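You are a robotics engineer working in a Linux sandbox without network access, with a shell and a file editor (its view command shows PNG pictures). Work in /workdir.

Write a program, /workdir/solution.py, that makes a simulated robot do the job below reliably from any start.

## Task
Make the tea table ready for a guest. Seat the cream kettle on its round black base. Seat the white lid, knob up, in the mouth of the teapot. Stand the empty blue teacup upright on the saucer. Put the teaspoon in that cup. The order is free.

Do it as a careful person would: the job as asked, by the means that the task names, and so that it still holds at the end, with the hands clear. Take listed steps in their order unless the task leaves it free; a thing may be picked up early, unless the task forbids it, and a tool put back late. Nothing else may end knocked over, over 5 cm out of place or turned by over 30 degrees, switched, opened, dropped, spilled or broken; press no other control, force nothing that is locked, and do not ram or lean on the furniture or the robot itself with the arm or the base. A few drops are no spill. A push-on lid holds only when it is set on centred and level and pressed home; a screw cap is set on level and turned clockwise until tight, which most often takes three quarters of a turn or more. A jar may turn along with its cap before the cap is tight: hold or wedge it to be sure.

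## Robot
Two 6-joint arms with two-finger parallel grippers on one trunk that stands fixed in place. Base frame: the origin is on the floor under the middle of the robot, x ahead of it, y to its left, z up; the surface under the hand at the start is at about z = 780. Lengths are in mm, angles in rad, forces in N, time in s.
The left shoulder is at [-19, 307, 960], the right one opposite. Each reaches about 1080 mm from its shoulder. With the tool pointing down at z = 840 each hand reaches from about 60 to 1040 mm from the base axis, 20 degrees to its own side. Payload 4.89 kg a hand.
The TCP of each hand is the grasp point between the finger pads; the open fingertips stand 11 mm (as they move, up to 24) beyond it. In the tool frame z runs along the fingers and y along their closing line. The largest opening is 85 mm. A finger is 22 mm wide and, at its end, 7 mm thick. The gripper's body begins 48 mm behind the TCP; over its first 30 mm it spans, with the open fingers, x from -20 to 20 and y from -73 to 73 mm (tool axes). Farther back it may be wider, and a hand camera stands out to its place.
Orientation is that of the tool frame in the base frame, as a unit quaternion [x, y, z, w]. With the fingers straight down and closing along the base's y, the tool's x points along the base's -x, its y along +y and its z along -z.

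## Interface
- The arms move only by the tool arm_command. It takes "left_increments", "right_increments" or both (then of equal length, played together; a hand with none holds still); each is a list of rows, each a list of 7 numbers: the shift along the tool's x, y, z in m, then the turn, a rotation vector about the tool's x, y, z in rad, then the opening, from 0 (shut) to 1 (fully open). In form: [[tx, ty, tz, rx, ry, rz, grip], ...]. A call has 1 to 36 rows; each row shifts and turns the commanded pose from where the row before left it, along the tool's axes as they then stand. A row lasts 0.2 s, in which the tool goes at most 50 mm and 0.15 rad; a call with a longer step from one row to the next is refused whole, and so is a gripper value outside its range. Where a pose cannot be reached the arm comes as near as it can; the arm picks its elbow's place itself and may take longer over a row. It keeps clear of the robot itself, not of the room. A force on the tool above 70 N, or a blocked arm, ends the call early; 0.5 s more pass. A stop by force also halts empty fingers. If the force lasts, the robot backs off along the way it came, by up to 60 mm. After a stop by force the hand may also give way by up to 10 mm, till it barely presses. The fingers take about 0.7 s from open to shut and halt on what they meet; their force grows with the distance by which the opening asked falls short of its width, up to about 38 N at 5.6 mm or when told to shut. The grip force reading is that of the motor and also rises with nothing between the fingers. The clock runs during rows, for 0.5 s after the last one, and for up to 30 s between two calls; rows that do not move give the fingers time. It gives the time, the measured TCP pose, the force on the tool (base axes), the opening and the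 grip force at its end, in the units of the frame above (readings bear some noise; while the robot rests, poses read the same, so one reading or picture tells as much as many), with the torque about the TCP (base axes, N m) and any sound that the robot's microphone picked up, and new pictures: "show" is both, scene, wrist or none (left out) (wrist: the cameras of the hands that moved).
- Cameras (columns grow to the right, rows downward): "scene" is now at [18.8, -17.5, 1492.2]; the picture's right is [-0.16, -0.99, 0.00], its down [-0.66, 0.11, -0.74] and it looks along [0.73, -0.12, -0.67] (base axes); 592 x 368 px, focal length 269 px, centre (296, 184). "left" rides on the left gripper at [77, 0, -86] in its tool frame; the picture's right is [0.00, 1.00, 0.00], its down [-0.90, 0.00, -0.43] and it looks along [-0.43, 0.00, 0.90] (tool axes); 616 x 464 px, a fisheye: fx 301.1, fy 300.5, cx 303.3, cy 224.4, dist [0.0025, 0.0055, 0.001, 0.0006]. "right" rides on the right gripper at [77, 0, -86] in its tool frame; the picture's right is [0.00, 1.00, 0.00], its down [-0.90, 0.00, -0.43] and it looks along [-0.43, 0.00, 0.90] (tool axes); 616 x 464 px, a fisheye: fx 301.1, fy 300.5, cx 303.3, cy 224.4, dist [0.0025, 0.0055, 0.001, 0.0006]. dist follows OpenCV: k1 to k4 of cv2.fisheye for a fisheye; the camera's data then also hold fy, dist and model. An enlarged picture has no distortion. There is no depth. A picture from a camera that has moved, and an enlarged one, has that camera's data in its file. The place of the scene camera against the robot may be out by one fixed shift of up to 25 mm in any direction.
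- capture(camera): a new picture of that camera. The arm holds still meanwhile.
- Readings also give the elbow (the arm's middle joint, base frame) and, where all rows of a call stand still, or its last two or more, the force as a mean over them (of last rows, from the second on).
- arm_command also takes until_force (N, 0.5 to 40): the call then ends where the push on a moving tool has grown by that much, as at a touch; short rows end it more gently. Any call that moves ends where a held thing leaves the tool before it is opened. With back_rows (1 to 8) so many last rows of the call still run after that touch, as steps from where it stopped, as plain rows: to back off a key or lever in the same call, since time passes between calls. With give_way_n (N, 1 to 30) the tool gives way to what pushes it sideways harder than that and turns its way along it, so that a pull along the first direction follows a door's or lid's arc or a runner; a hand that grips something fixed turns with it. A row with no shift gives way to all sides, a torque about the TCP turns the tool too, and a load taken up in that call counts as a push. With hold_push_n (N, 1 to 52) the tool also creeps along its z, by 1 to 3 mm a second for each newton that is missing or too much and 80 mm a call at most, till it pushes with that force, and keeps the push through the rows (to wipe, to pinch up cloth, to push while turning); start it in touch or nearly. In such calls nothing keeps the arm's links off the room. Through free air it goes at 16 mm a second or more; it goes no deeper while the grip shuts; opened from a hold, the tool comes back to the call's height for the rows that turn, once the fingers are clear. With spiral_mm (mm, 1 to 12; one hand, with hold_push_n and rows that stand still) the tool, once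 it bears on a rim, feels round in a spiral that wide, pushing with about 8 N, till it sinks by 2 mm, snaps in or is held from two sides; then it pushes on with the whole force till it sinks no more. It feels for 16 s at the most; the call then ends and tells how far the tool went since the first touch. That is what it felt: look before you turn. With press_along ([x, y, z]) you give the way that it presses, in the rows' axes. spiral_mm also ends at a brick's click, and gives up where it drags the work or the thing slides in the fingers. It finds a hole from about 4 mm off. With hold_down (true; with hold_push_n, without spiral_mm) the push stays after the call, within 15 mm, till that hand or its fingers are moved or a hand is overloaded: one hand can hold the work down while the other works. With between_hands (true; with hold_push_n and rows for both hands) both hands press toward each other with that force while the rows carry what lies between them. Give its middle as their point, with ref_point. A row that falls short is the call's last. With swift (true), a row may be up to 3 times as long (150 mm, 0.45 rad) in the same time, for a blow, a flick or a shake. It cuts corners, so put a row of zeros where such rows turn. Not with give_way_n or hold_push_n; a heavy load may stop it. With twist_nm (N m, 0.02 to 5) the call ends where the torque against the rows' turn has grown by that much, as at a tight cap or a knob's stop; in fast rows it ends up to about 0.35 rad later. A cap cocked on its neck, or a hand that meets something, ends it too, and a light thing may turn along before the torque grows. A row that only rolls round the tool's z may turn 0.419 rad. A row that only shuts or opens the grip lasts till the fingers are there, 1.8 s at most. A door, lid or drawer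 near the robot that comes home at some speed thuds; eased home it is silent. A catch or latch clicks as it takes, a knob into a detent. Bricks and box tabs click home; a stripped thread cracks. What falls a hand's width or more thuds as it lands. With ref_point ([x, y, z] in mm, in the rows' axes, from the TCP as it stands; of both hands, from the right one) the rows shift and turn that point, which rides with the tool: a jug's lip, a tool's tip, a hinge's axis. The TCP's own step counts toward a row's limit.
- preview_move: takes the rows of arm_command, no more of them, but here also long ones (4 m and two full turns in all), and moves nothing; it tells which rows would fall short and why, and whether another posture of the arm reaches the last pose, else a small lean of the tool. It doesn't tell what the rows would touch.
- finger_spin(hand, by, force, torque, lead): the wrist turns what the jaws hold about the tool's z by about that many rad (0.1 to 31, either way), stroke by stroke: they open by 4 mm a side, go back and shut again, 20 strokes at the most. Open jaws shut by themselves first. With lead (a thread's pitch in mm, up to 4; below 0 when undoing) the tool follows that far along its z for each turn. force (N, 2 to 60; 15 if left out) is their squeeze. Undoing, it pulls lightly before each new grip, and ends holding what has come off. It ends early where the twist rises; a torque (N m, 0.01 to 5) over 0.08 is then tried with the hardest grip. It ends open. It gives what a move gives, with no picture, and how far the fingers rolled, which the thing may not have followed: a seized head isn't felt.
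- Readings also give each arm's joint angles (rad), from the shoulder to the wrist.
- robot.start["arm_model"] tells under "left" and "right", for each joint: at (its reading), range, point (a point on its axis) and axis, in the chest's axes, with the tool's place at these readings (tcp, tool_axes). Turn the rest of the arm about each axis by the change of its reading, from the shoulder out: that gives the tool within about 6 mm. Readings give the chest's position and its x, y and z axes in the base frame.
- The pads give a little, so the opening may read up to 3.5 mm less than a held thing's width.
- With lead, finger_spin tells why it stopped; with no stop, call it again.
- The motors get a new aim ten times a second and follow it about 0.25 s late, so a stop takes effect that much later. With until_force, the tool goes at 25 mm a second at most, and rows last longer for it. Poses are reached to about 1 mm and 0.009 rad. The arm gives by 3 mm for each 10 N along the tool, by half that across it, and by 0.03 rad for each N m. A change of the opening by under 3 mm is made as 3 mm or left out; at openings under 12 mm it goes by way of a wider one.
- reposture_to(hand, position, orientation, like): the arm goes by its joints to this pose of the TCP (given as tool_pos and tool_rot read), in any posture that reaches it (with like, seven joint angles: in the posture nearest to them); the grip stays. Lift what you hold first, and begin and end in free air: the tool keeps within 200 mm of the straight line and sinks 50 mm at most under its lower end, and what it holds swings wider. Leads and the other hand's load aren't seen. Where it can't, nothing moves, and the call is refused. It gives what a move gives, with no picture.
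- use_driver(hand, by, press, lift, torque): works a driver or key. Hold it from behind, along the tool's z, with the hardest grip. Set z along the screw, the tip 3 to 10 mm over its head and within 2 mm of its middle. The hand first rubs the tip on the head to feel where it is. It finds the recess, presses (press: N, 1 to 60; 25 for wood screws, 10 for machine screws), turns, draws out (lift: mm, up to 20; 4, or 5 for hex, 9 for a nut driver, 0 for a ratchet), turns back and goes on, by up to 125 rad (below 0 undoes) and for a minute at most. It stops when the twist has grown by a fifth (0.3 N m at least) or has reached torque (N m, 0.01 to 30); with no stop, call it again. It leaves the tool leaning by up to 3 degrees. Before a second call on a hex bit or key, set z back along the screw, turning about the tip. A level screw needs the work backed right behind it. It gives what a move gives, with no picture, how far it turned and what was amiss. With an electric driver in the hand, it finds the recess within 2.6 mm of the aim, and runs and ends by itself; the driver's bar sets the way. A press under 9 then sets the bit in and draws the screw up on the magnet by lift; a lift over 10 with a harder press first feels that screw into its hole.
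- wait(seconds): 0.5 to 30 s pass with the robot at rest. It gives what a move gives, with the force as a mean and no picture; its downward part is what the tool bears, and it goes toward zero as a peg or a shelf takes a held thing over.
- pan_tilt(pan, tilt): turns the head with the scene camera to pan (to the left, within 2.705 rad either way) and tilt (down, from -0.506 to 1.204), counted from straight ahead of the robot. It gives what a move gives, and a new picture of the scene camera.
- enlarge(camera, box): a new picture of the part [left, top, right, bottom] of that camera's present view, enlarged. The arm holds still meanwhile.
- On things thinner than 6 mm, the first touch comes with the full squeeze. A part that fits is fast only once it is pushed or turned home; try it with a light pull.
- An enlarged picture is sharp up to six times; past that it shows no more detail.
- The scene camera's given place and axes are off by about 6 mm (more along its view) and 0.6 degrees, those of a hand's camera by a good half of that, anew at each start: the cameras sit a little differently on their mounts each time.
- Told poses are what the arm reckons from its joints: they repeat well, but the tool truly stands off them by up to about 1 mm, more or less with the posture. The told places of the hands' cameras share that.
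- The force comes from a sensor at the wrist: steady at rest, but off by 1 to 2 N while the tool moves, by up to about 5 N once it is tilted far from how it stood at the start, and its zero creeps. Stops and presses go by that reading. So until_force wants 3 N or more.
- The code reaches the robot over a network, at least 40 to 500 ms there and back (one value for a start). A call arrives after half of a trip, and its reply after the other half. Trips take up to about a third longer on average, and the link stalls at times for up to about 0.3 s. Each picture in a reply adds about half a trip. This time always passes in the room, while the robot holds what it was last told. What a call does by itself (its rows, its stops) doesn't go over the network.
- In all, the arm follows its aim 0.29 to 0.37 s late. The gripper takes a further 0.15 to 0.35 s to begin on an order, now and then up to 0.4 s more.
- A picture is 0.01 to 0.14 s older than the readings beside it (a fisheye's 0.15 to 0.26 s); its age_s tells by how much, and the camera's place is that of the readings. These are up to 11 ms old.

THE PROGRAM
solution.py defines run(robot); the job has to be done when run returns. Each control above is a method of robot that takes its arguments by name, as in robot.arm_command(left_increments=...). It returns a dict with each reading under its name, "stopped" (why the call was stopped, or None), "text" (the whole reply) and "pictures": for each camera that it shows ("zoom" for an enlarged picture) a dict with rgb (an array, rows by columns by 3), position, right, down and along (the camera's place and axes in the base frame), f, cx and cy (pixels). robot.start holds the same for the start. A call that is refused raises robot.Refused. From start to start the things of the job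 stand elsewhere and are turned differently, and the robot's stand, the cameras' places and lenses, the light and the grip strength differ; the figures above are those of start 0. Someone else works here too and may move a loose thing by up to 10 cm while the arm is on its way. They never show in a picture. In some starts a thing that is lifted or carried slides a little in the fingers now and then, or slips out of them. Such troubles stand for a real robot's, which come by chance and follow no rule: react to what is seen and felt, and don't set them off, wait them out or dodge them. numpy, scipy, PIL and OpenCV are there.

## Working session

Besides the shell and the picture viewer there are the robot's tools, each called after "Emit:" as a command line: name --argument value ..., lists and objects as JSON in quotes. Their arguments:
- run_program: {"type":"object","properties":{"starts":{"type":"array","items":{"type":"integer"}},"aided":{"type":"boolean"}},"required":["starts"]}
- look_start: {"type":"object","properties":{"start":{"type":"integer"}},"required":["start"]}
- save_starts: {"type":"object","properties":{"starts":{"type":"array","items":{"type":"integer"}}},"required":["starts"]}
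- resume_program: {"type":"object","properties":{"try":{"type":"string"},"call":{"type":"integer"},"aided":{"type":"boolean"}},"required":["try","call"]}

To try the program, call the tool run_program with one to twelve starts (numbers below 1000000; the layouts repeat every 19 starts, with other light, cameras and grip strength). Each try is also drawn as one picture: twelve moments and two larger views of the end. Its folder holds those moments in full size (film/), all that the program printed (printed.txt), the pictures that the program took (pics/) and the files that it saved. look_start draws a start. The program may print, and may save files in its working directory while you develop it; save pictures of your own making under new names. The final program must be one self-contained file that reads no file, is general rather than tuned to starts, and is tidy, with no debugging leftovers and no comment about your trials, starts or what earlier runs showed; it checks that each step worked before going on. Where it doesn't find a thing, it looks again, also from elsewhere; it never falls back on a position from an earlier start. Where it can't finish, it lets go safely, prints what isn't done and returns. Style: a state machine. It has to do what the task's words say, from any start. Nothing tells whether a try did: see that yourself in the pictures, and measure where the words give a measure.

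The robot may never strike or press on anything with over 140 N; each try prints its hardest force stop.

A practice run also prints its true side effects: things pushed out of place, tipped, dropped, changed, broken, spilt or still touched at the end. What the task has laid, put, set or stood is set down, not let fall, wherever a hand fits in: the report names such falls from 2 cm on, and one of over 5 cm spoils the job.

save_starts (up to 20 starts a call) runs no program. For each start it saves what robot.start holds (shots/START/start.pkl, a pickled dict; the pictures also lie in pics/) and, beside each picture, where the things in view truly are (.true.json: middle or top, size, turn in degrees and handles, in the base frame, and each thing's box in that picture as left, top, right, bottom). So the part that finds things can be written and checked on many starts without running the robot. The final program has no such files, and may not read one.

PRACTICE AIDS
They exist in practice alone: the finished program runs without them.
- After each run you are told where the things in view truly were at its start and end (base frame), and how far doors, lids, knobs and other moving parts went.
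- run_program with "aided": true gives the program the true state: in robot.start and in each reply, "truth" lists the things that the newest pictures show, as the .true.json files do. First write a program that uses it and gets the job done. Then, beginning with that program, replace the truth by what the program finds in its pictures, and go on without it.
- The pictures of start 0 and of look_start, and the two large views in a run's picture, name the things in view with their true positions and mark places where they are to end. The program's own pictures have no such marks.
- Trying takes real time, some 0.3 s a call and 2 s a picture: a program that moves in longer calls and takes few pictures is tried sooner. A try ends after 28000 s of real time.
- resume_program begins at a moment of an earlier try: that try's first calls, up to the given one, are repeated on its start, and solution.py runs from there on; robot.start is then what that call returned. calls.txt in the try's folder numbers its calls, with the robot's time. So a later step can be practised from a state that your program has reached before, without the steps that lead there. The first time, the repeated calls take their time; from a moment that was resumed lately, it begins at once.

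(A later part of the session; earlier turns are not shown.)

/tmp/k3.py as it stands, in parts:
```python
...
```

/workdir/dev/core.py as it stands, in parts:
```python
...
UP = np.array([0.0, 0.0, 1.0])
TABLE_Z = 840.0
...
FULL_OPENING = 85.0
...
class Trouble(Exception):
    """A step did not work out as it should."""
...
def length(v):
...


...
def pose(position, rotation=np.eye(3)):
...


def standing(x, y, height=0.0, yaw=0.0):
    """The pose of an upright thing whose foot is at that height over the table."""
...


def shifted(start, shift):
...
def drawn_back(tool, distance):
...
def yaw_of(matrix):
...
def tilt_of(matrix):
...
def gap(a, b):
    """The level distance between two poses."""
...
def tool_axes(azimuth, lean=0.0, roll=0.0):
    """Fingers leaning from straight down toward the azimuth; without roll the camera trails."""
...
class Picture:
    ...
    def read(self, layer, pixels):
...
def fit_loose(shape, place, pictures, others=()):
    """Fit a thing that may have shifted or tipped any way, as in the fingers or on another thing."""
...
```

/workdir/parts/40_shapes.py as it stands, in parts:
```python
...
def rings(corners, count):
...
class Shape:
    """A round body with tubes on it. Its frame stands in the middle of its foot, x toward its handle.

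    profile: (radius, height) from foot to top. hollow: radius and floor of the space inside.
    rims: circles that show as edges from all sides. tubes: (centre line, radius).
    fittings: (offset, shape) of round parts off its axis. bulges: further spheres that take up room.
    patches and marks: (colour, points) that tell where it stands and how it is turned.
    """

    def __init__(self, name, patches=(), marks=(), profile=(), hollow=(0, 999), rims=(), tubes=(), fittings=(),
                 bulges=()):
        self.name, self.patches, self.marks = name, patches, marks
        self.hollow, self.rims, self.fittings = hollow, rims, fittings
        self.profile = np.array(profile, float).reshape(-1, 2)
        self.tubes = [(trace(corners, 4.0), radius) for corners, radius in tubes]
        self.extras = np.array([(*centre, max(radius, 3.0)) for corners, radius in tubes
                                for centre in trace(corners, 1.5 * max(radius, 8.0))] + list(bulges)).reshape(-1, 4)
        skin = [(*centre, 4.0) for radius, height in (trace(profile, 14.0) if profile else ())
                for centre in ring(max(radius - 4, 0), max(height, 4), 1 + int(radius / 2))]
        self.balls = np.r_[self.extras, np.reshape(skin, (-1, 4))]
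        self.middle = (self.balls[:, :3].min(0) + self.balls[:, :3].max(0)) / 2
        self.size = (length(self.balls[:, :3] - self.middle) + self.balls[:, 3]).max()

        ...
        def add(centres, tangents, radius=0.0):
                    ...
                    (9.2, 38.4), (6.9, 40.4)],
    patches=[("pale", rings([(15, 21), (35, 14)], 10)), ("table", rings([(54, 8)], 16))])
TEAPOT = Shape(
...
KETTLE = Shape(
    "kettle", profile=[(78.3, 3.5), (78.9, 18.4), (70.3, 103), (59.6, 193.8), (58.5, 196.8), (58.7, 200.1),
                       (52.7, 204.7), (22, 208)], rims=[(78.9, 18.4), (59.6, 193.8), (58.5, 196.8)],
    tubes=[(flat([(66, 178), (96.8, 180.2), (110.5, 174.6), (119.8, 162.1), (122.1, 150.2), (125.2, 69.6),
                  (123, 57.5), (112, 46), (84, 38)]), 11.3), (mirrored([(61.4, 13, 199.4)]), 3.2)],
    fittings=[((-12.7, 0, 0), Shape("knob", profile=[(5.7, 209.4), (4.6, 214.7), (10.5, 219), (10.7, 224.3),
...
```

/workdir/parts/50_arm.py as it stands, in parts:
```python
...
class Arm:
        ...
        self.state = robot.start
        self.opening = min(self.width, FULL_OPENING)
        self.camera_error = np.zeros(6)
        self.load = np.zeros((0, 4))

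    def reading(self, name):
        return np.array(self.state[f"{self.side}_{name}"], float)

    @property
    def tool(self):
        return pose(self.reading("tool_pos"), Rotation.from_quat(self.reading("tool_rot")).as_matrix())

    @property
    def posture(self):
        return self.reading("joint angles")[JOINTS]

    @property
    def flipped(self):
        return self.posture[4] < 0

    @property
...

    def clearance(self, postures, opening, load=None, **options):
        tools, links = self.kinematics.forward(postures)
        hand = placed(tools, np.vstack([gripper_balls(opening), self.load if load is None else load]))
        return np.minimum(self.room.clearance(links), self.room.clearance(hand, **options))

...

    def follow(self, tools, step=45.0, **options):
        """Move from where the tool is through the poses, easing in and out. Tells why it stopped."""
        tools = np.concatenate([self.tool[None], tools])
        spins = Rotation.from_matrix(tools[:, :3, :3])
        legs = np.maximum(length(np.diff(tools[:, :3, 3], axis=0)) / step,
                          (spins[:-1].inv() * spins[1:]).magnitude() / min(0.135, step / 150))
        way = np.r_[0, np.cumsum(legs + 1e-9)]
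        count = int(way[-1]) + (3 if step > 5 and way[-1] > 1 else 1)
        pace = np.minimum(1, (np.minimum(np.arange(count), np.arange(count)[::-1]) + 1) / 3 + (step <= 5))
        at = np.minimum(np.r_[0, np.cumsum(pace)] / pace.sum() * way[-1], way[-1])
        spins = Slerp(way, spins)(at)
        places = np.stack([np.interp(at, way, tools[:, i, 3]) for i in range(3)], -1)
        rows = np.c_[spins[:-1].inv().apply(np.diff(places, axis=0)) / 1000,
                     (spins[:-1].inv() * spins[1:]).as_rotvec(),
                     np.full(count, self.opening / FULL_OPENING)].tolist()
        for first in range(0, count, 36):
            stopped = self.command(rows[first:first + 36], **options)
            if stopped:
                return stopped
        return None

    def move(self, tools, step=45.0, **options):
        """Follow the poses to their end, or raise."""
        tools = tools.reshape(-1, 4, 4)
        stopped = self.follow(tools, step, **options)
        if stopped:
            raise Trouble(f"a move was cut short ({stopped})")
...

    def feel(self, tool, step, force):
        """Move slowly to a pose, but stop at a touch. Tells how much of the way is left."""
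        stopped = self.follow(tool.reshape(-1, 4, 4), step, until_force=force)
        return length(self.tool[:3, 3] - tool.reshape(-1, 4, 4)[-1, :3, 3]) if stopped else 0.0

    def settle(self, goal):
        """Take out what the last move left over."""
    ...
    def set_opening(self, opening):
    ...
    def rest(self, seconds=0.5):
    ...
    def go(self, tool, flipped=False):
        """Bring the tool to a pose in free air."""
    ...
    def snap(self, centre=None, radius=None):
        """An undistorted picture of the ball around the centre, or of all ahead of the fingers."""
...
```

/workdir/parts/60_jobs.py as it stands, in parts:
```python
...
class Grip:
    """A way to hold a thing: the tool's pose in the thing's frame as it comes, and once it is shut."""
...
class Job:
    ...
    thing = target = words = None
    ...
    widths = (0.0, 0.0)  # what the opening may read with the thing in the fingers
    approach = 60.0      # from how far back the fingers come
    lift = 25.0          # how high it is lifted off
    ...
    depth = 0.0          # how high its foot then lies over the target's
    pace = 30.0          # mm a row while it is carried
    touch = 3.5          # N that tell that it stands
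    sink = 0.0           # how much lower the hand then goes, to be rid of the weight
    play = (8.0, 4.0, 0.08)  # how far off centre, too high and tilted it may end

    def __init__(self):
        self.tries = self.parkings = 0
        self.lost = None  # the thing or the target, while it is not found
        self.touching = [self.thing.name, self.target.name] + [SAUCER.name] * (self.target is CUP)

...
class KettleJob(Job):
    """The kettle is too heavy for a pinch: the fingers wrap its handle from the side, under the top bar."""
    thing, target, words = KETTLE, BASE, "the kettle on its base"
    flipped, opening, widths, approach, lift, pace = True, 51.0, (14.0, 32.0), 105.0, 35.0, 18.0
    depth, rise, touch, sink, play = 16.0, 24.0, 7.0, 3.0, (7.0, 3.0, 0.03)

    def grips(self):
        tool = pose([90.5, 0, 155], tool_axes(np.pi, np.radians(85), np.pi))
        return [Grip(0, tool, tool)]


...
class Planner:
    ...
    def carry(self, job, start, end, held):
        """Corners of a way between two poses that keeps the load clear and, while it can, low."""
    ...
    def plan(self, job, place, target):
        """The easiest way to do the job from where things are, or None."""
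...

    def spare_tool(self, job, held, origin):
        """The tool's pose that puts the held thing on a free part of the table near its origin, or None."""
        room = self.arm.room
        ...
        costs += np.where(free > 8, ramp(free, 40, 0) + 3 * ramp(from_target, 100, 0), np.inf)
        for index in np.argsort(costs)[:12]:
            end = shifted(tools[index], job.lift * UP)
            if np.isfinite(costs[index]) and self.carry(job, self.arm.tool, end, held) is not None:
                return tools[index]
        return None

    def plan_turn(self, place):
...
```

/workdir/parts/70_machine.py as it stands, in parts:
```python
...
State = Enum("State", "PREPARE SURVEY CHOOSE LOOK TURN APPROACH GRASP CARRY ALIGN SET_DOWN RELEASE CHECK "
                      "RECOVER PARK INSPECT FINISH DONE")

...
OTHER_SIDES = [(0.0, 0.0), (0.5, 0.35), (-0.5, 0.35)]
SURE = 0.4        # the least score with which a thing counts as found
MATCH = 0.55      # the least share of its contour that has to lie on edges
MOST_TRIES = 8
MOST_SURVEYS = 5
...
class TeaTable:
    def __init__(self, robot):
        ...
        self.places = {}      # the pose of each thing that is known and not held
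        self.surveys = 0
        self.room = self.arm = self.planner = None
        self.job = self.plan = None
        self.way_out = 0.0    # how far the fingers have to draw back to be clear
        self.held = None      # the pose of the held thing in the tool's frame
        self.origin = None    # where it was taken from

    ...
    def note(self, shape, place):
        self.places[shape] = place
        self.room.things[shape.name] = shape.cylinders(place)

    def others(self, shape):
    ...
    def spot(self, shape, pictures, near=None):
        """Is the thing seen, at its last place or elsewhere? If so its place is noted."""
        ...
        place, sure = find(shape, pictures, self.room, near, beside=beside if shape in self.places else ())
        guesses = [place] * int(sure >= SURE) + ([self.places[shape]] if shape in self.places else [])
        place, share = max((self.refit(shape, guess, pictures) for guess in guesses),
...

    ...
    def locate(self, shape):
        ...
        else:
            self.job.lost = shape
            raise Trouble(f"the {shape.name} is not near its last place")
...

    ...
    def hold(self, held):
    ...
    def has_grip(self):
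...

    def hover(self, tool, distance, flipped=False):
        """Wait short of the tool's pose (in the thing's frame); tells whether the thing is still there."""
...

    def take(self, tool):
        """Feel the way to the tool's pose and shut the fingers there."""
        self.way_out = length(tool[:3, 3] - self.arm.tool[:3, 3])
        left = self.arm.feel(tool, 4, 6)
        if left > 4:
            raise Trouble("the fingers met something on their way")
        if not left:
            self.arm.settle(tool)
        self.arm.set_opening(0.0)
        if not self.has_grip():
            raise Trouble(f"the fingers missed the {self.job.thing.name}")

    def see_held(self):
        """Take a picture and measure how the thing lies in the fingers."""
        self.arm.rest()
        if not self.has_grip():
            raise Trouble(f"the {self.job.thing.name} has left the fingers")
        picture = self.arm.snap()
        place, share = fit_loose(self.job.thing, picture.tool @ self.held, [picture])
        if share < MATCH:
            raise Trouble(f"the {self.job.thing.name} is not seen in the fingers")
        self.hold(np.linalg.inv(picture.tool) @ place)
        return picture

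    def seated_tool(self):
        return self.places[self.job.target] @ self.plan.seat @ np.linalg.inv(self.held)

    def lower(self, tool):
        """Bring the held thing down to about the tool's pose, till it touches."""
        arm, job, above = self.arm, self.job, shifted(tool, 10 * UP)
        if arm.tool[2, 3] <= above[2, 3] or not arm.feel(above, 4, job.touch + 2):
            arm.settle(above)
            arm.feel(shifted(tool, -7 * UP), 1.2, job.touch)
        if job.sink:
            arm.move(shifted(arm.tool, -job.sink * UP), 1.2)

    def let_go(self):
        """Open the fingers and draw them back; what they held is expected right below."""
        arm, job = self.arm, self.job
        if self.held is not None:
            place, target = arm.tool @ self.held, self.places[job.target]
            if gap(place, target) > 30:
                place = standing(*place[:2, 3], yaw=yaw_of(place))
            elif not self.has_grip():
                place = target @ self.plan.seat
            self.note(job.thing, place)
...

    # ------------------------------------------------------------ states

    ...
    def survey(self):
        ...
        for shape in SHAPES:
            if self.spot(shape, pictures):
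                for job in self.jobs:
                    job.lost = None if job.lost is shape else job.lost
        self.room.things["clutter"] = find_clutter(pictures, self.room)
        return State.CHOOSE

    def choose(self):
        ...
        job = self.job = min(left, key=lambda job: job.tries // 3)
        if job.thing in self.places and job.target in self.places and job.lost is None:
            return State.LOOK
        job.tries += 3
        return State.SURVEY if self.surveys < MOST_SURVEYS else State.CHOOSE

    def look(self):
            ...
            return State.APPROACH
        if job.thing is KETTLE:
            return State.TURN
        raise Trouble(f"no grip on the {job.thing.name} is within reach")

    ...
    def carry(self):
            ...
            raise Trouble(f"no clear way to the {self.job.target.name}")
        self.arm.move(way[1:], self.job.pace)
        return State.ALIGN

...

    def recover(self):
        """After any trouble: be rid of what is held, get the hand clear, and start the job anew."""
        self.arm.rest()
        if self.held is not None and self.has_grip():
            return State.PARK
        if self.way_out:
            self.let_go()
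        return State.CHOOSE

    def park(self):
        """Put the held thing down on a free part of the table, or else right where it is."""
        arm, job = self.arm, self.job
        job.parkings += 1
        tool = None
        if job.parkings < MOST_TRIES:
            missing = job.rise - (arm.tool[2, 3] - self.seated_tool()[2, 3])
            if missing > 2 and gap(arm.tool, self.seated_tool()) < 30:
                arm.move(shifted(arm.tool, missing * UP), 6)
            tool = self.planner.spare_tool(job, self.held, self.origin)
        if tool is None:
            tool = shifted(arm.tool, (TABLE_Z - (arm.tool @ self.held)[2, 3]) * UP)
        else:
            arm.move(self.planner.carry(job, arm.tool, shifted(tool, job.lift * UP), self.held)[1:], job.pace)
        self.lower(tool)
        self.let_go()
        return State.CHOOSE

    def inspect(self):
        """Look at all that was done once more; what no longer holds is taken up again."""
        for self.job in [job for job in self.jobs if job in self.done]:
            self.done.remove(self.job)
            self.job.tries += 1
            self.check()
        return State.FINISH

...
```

```bash
cd /workdir
python3 - <<'E'
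def sub(p,a,b):
    s=open(p).read(); assert s.count(a)==1,(p,a,s.count(a)); open(p,'w').write(s.replace(a,b))
p='parts/60_jobs.py'
sub(p,'''    """The kettle is too heavy for a pinch: the fingers wrap its handle from the side, under the top bar."""''','''    """The kettle is too heavy for a pinch: the fingers wrap its handle under the top bar, the palm against it."""''')
sub(p,'''    flipped, opening, widths, approach, lift, pace = True, 51.0, (14.0, 32.0), 105.0, 35.0, 18.0
    depth, rise, touch, sink, play = 16.0, 24.0, 7.0, 3.0, (7.0, 3.0, 0.03)

    def grips(self):
        tool = pose([90.5, 0, 155], tool_axes(np.pi, np.radians(85), np.pi))
        return [Grip(0, tool, tool)]
''','''    flipped, opening, widths, swing, approach, lift = True, 51.0, (14.0, 32.0), 0.075, 95.0, 42.0
    guard, depth, rise, touch, play = 6.0, 16.0, 26.0, 12.0, (7.0, 3.0, 0.03)

    def grips(self):
        for cost, lean, reach in ((0.0, 1.69, 88.0), (1.0, 1.62, 87.0)):
            tool = pose([reach, 0, 155], tool_axes(np.pi, lean, np.pi))
            yield Grip(cost, tool, tool)
''')
sub(p,'''    sink = 0.0           # how much lower the hand then goes, to be rid of the weight
''','')
sub(p,'''    pace = 30.0          # mm a row while it is carried
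''','''    guard = None         # N that stop the arm while it is carried
''')
sub(p,'''    approach = 60.0 ''','''    swing = 0.6          # how far it may turn in the fingers
    approach = 60.0 ''')
sub('parts/50_arm.py','''    def move(self, tools, step=45.0, **options):
        """Follow the poses to their end, or raise."""
        tools = tools.reshape(-1, 4, 4)
        stopped = self.follow(tools, step, **options)
''','''    def move(self, tools, step=45.0, force=None):
        """Follow the poses to their end, or raise."""
        tools = tools.reshape(-1, 4, 4)
        stopped = self.follow(tools, step, force)
''')
sub('parts/50_arm.py','''    def follow(self, tools, step=45.0, **options):
        """Move from where the tool is through the poses, easing in and out. Tells why it stopped."""
''','''    def follow(self, tools, step, force=None):
        """Move through the poses by that many mm a row, easing in and out. Tells why it stopped."""
        options = {"until_force": force} if force else {}
''')
sub('parts/50_arm.py','step, until_force=force)','step, force)')
sub('parts/50_arm.py','''    def clearance(self, postures''','''    @property
    def burden(self):
        return -self.reading("contact_force")[2]

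    def clearance(self, postures''')
p='parts/70_machine.py'
s=open(p).read()
a=s.index('    def take(self');b=s.index('    # ------------------------------------------------------------ states')
s=s[:a]+'''    def take(self, tool):
        """Feel the way to the tool's pose and shut the fingers there."""
        arm = self.arm
        self.way_out, self.tare = length(tool[:3, 3] - arm.tool[:3, 3]), arm.burden
        left = arm.feel(tool, 4, 6)
        if left > 4:
            raise Trouble("the fingers met something on their way")
        if not left:
            arm.settle(tool)
        arm.set_opening(0.0)
        if not self.has_grip():
            raise Trouble(f"the fingers missed the {self.job.thing.name}")

    def see_held(self):
        """Take a picture and measure how the thing lies in the fingers."""
        thing = self.job.thing
        self.arm.rest()
        if not self.has_grip():
            raise Trouble(f"the {thing.name} has left the fingers")
        picture = self.arm.snap()
        place, share = fit_loose(thing, picture.tool @ self.held, [picture])
        if share < MATCH:
            raise Trouble(f"the {thing.name} is not seen in the fingers")
        self.hold(np.linalg.inv(picture.tool) @ place)
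        if tilt_of(self.plan.grip.shut @ self.held) > self.job.swing:
            raise Trouble(f"the {thing.name} hangs askew")
        return picture

    def seated_tool(self):
        return self.places[self.job.target] @ self.plan.seat @ np.linalg.inv(self.held)

    def lower(self, tool):
        """Bring the held thing down to about the tool's pose, till it stands."""
        arm, job, above = self.arm, self.job, shifted(tool, 10 * UP)
        if arm.tool[2, 3] > above[2, 3]:
            if arm.feel(above, 3, job.touch + 2):
                return
            arm.settle(above)
        arm.feel(shifted(tool, -8 * UP), 1.2, job.touch)

    def let_go(self):
        """Open the fingers and draw them back, once nothing hangs on them; note where the thing should be."""
        arm, job = self.arm, self.job
        if self.held is not None:
            place, target = arm.tool @ self.held, self.places[job.target]
            if gap(place, target) > 30:
                place = standing(*place[:2, 3], yaw=yaw_of(place))
            elif not self.has_grip():
                place = target @ self.plan.seat
            self.note(job.thing, place)
            self.hold(None)
        arm.set_opening(max(job.opening, arm.opening))
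        for _ in range(10):
            if self.is_burdened():
                arm.set_opening(FULL_OPENING)
                arm.feel(shifted(arm.tool, -6 * UP), 2, 20)
        self.way_out = arm.feel(drawn_back(arm.tool, self.way_out), 5, 8)
        if self.way_out:
            arm.set_opening(min(arm.opening + 17, FULL_OPENING))
            raise Trouble("the fingers caught on something as they left")

'''+s[b:]
s=s.replace('''    def hover(''','''    def is_burdened(self):
        return self.arm.burden - self.tare > 5

    def hover(''')
s=s.replace('''        self.held = None  ''','''        self.tare = 0.0       # the downward force read with the hand empty
        self.held = None  ''')
s=s.replace('self.arm.move(way[1:], self.job.pace)','self.arm.move(way[1:], 30, self.job.guard)')
a=s.index('    def recover(self');b=s.index('    def inspect(')
s=s[:a]+'''    def recover(self):
        """After any trouble: be rid of what is held, get the hand clear, and start the job anew."""
        if self.held is None:
            return State.PUT_DOWN if self.way_out else State.CHOOSE
        self.job.tries += 1
        try:
            self.see_held()
        except Trouble:
            return State.PUT_DOWN
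        return State.PARK if self.job.tries <= MOST_TRIES else State.PUT_DOWN

    def park(self):
        """Take the held thing back to a free part of the table."""
        arm, job = self.arm, self.job
        missing = job.rise - (arm.tool[2, 3] - self.seated_tool()[2, 3])
        if missing > 2 and gap(arm.tool, self.seated_tool()) < 30:
            arm.move(shifted(arm.tool, missing * UP), 6)
        way = self.planner.way_back(job, self.held, self.origin)
        if way is None:
            return State.PUT_DOWN
        arm.move(way[1:], 30, job.guard)
        self.lower(shifted(way[-1], -job.lift * UP))
        self.let_go()
        return State.CHOOSE

    def put_down(self):
        """Lower what may be held right where it is, and let go."""
        if self.held is not None and (self.has_grip() or self.is_burdened()):
            tool = self.arm.tool
            self.lower(shifted(tool, (TABLE_Z + self.plan.grip.shut[2, 3] - tool[2, 3]) * UP))
        self.let_go()
        return State.CHOOSE

'''+s[b:]
s=s.replace('''        if self.held is not None:
            self.job.parkings = MOST_TRIES
            self.park()
        if self.way_out:
            self.let_go()
''','''        if self.way_out:
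            self.put_down()
''').replace('"RECOVER PARK INSPECT','"RECOVER PARK PUT_DOWN INSPECT')
s=s.replace('''        if job.thing in self.places and job.target in self.places and job.lost is None:''','''        if {job.thing, job.target} <= self.places.keys() - self.lost:''')
s=s.replace('''            if self.spot(shape, pictures):
                for job in self.jobs:
                    job.lost = None if job.lost is shape else job.lost
''','''            self.spot(shape, pictures)
''').replace('self.job.lost = shape','self.lost.add(shape)')
s=s.replace('''        self.surveys = 0
''','''        self.lost = set()     # the things that were not found again
        self.surveys = 0
''').replace('''        self.places[shape] = place
''','''        self.places[shape] = place
        self.lost.discard(shape)
''')
s=s.replace('''        self.room.things["clutter"] = find_clutter''','''        self.room.things["clutter"] = find_clutter''')
s=s.replace('''        if job.thing is KETTLE:
            return State.TURN''','''        if job.thing is KETTLE:
            return State.TURN''')
s=s.replace('SURE = 0.4        # the least score with which a thing counts as found\nMATCH = 0.55      #','MATCH = 0.6       #').replace('int(sure >= SURE)','int(sure >= shape.sure)').replace('MOST_TRIES = 8','MOST_TRIES = 10')
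s=s.replace('''        job.tries += 3
        return State.SURVEY if self.surveys < MOST_SURVEYS else State.CHOOSE''','''        job.tries += 2
        return State.SURVEY if self.surveys < MOST_SURVEYS else State.CHOOSE''')
open(p,'w').write(s)
p='parts/60_jobs.py'
sub(p,'''        self.tries = self.parkings = 0
        self.lost = None  # the thing or the target, while it is not found
''','''        self.tries = 0
''')
sub(p,'''    def spare_tool(self, job, held, origin):
        """The tool's pose that puts the held thing on a free part of the table near its origin, or None."""''','''    def way_back(self, job, held, origin):
        """A way that brings the held thing over a free part of the table near its origin, or None."""''')
sub(p,'''        for index in np.argsort(costs)[:12]:
            end = shifted(tools[index], job.lift * UP)
            if np.isfinite(costs[index]) and self.carry(job, self.arm.tool, end, held) is not None:
                return tools[index]
        return None
''','''        for index in np.argsort(costs)[:min(12, np.isfinite(costs).sum())]:
            way = self.carry(job, self.arm.tool, shifted(tools[index], job.lift * UP), held)
            if way is not None:
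                return way
        return None
''')
p='parts/40_shapes.py'
sub(p,'''    patches and marks: (colour, points) that tell where it stands and how it is turned.
''','''    patches and marks: (colour, points) that tell where it stands and how it is turned.
    sure: the least score with which it counts as found.
''')
sub(p,'''                 bulges=()):
        self.name, self.patches, self.marks = name, patches, marks''','''                 bulges=(), sure=0.4):
        self.name, self.patches, self.marks, self.sure = name, patches, marks, sure''')
sub(p,'''("table", rings([(54, 8)], 16))])''','''("table", rings([(54, 8)], 16))], sure=0.65)''')
E
sh dev/build.sh; head -22 runs/014_start1/log.txt | grep -v "^     #" | cut -c1-150; python3 /tmp/k3.py
```

```text
PREPARE  #0 t=0
SURVEY  #1 t=3
     find kettle 0.37 [ 947.9 -576.9] z0.0 yaw-101 tilt0.0  TRUE [ 948.3 -577.5] z0 yaw-115 tilt0
     find base 0.94 [1021.  -284.2] z0.0 yaw0 tilt0.0  TRUE [1021. -284.] z0 yaw-164 tilt0
     fit base 0.95 [1021.  -284.2] z0.0 yaw0 tilt0.0 d[0. 0. 0.]  TRUE [1021. -284.] z0 yaw-164 tilt0
     find teapot 0.68 [781.7  22.1] z0.0 yaw-60 tilt0.0  TRUE [781.5  23.4] z0 yaw-60 tilt0
     fit teapot 0.83 [781.7  22.1] z0.0 yaw-59 tilt0.0 d[-0. -0.  0.]  TRUE [781.5  23.4] z0 yaw-60 tilt0
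     find cup 0.83 [ 654.3 -325.4] z0.0 yaw-46 tilt0.0  TRUE [ 654.4 -325.1] z0 yaw-46 tilt0
     fit cup 0.84 [ 654.3 -325.4] z0.0 yaw-46 tilt0.0 d[-0.  0.  0.]  TRUE [ 654.4 -325.1] z0 yaw-46 tilt0
     find full cup 0.67 [500.7  64.1] z0.0 yaw0 tilt0.0  
     fit full cup 0.90 [500.7  64.1] z0.0 yaw0 tilt0.0 d[ 0. -0.  0.]  
     find lid 0.96 [ 801.3 -394.4] z0.0 yaw0 tilt0.0  TRUE [ 802. -395.] z0 yaw116 tilt0
     fit lid 0.96 [ 801.3 -394.4] z0.0 yaw0 tilt0.0 d[-0. -0.  0.]  TRUE [ 802. -395.] z0 yaw116 tilt0
     find saucer 0.73 [ 466.5 -165.7] z0.0 yaw0 tilt0.0  TRUE [ 467. -166.] z0 yaw104 tilt0
 0 cup 0.00 | lid 0.20 | [turn 100 pull 80 lean 0.65 0.2s] kettle 0.00 | spoon 0.00 |
 1 cup 0.00 | lid 0.00 | [turn -84 pull 0 lean 0.50 0.1s] kettle 0.00 | spoon 0.00 |
 2 cup 0.00 | lid 0.35 | [turn 114 pull 120 lean 0.65 0.2s] kettle 0.00 | spoon 0.00 |
 3 cup 0.00 | lid 0.35 | [turn -38 pull 0 lean 0.20 0.1s] kettle 0.00 | spoon 0.00 |
 4 cup 0.00 | lid 0.20 | [turn -29 pull 120 lean 0.35 0.6s] NOTURN kettle NONE | spoon 0.00 |
 5 cup 0.00 | lid 0.20 | [turn -95 pull 0 lean 0.35 0.1s] [turn 3 pull 0 lean 0.00 0.1s] [turn -0 pull 0 lean 0.00 0.1s] [turn 0 pull 0 lean 0.00 0.1s] kettle NONE | spoon 0.00 |
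 6 cup 0.00 | lid 0.20 | [turn -61 pull 0 lean 0.00 0.2s] [turn 3 pull 0 lean 0.00 0.1s] [turn -0 pull 0 lean 0.00 0.1s] [turn 0 pull 0 lean 0.00 0.1s] kettle NONE | spoon 0.00 |
 7 cup 0.00 | lid 0.35 | kettle 0.00 | spoon 0.00 |
 8 cup 0.00 | lid 0.35 | [turn 101 pull 120 lean 0.20 0.2s] kettle 0.00 | spoon 0.60 |
 9 cup 0.00 | lid 0.35 | [turn 123 pull 80 lean 0.35 0.2s] kettle 0.00 | spoon 0.00 |
10 cup 0.00 | lid 0.20 | kettle 0.00 | spoon 0.00 |
11 cup 0.00 | lid 0.35 | kettle 0.00 | spoon 0.60 |
12 cup 0.00 | lid 0.35 | [turn 68 pull 80 lean 0.50 1.0s] NOTURN kettle NONE | spoon 0.00 |
13 cup 0.00 | lid 0.35 | [turn -19 pull 0 lean 0.20 0.1s] kettle 0.00 | spoon 0.00 |
14 cup 0.00 | lid 0.35 | NOTURN kettle NONE | spoon 0.80 |
15 cup 0.00 | lid 0.35 | [turn -126 pull 0 lean 0.50 0.1s] kettle 0.00 | spoon 0.00 |
16 cup 0.00 | lid 0.20 | [turn 161 pull 0 lean 0.35 0.7s] [turn 36 pull 80 lean 0.00 0.7s] [turn 13 pull 40 lean 0.00 0.3s] [turn -2 pull 0 lean 0.00 0.1s] kettle NONE | spoon 0.00 |
17 cup 0.00 | lid 0.50 | [turn 95 pull 40 lean 0.65 0.5s] kettle 1.00 | spoon 0.00 |
18 cup 0.00 | lid 0.35 | kettle 0.00 | spoon 0.00 |
```

```bash
cd /workdir && ls && ls parts dev && wc -l parts/*.py
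```

```text
dev
parts
pics
runs
shots
solution.py
start0
tools_truth.py
dev:
__pycache__
build.sh
calib.py
core.py
ds.py
fitshape.py
ktest.py
layouts.py
lib.py
meas.py
mont.py
room.py
shapes0.py
spy.py
stats.py
t_find.py
t_table.py
tables.pkl
topview.py
viewdata.py
wraptest.py

parts:
10_head.py
20_picture.py
30_calib.py
40_shapes.py
45_find.py
50_arm.py
60_jobs.py
70_machine.py
  146 parts/10_head.py
  155 parts/20_picture.py
   60 parts/30_calib.py
  145 parts/40_shapes.py
  137 parts/45_find.py
  317 parts/50_arm.py
  213 parts/60_jobs.py
  385 parts/70_machine.py
 1558 total
```

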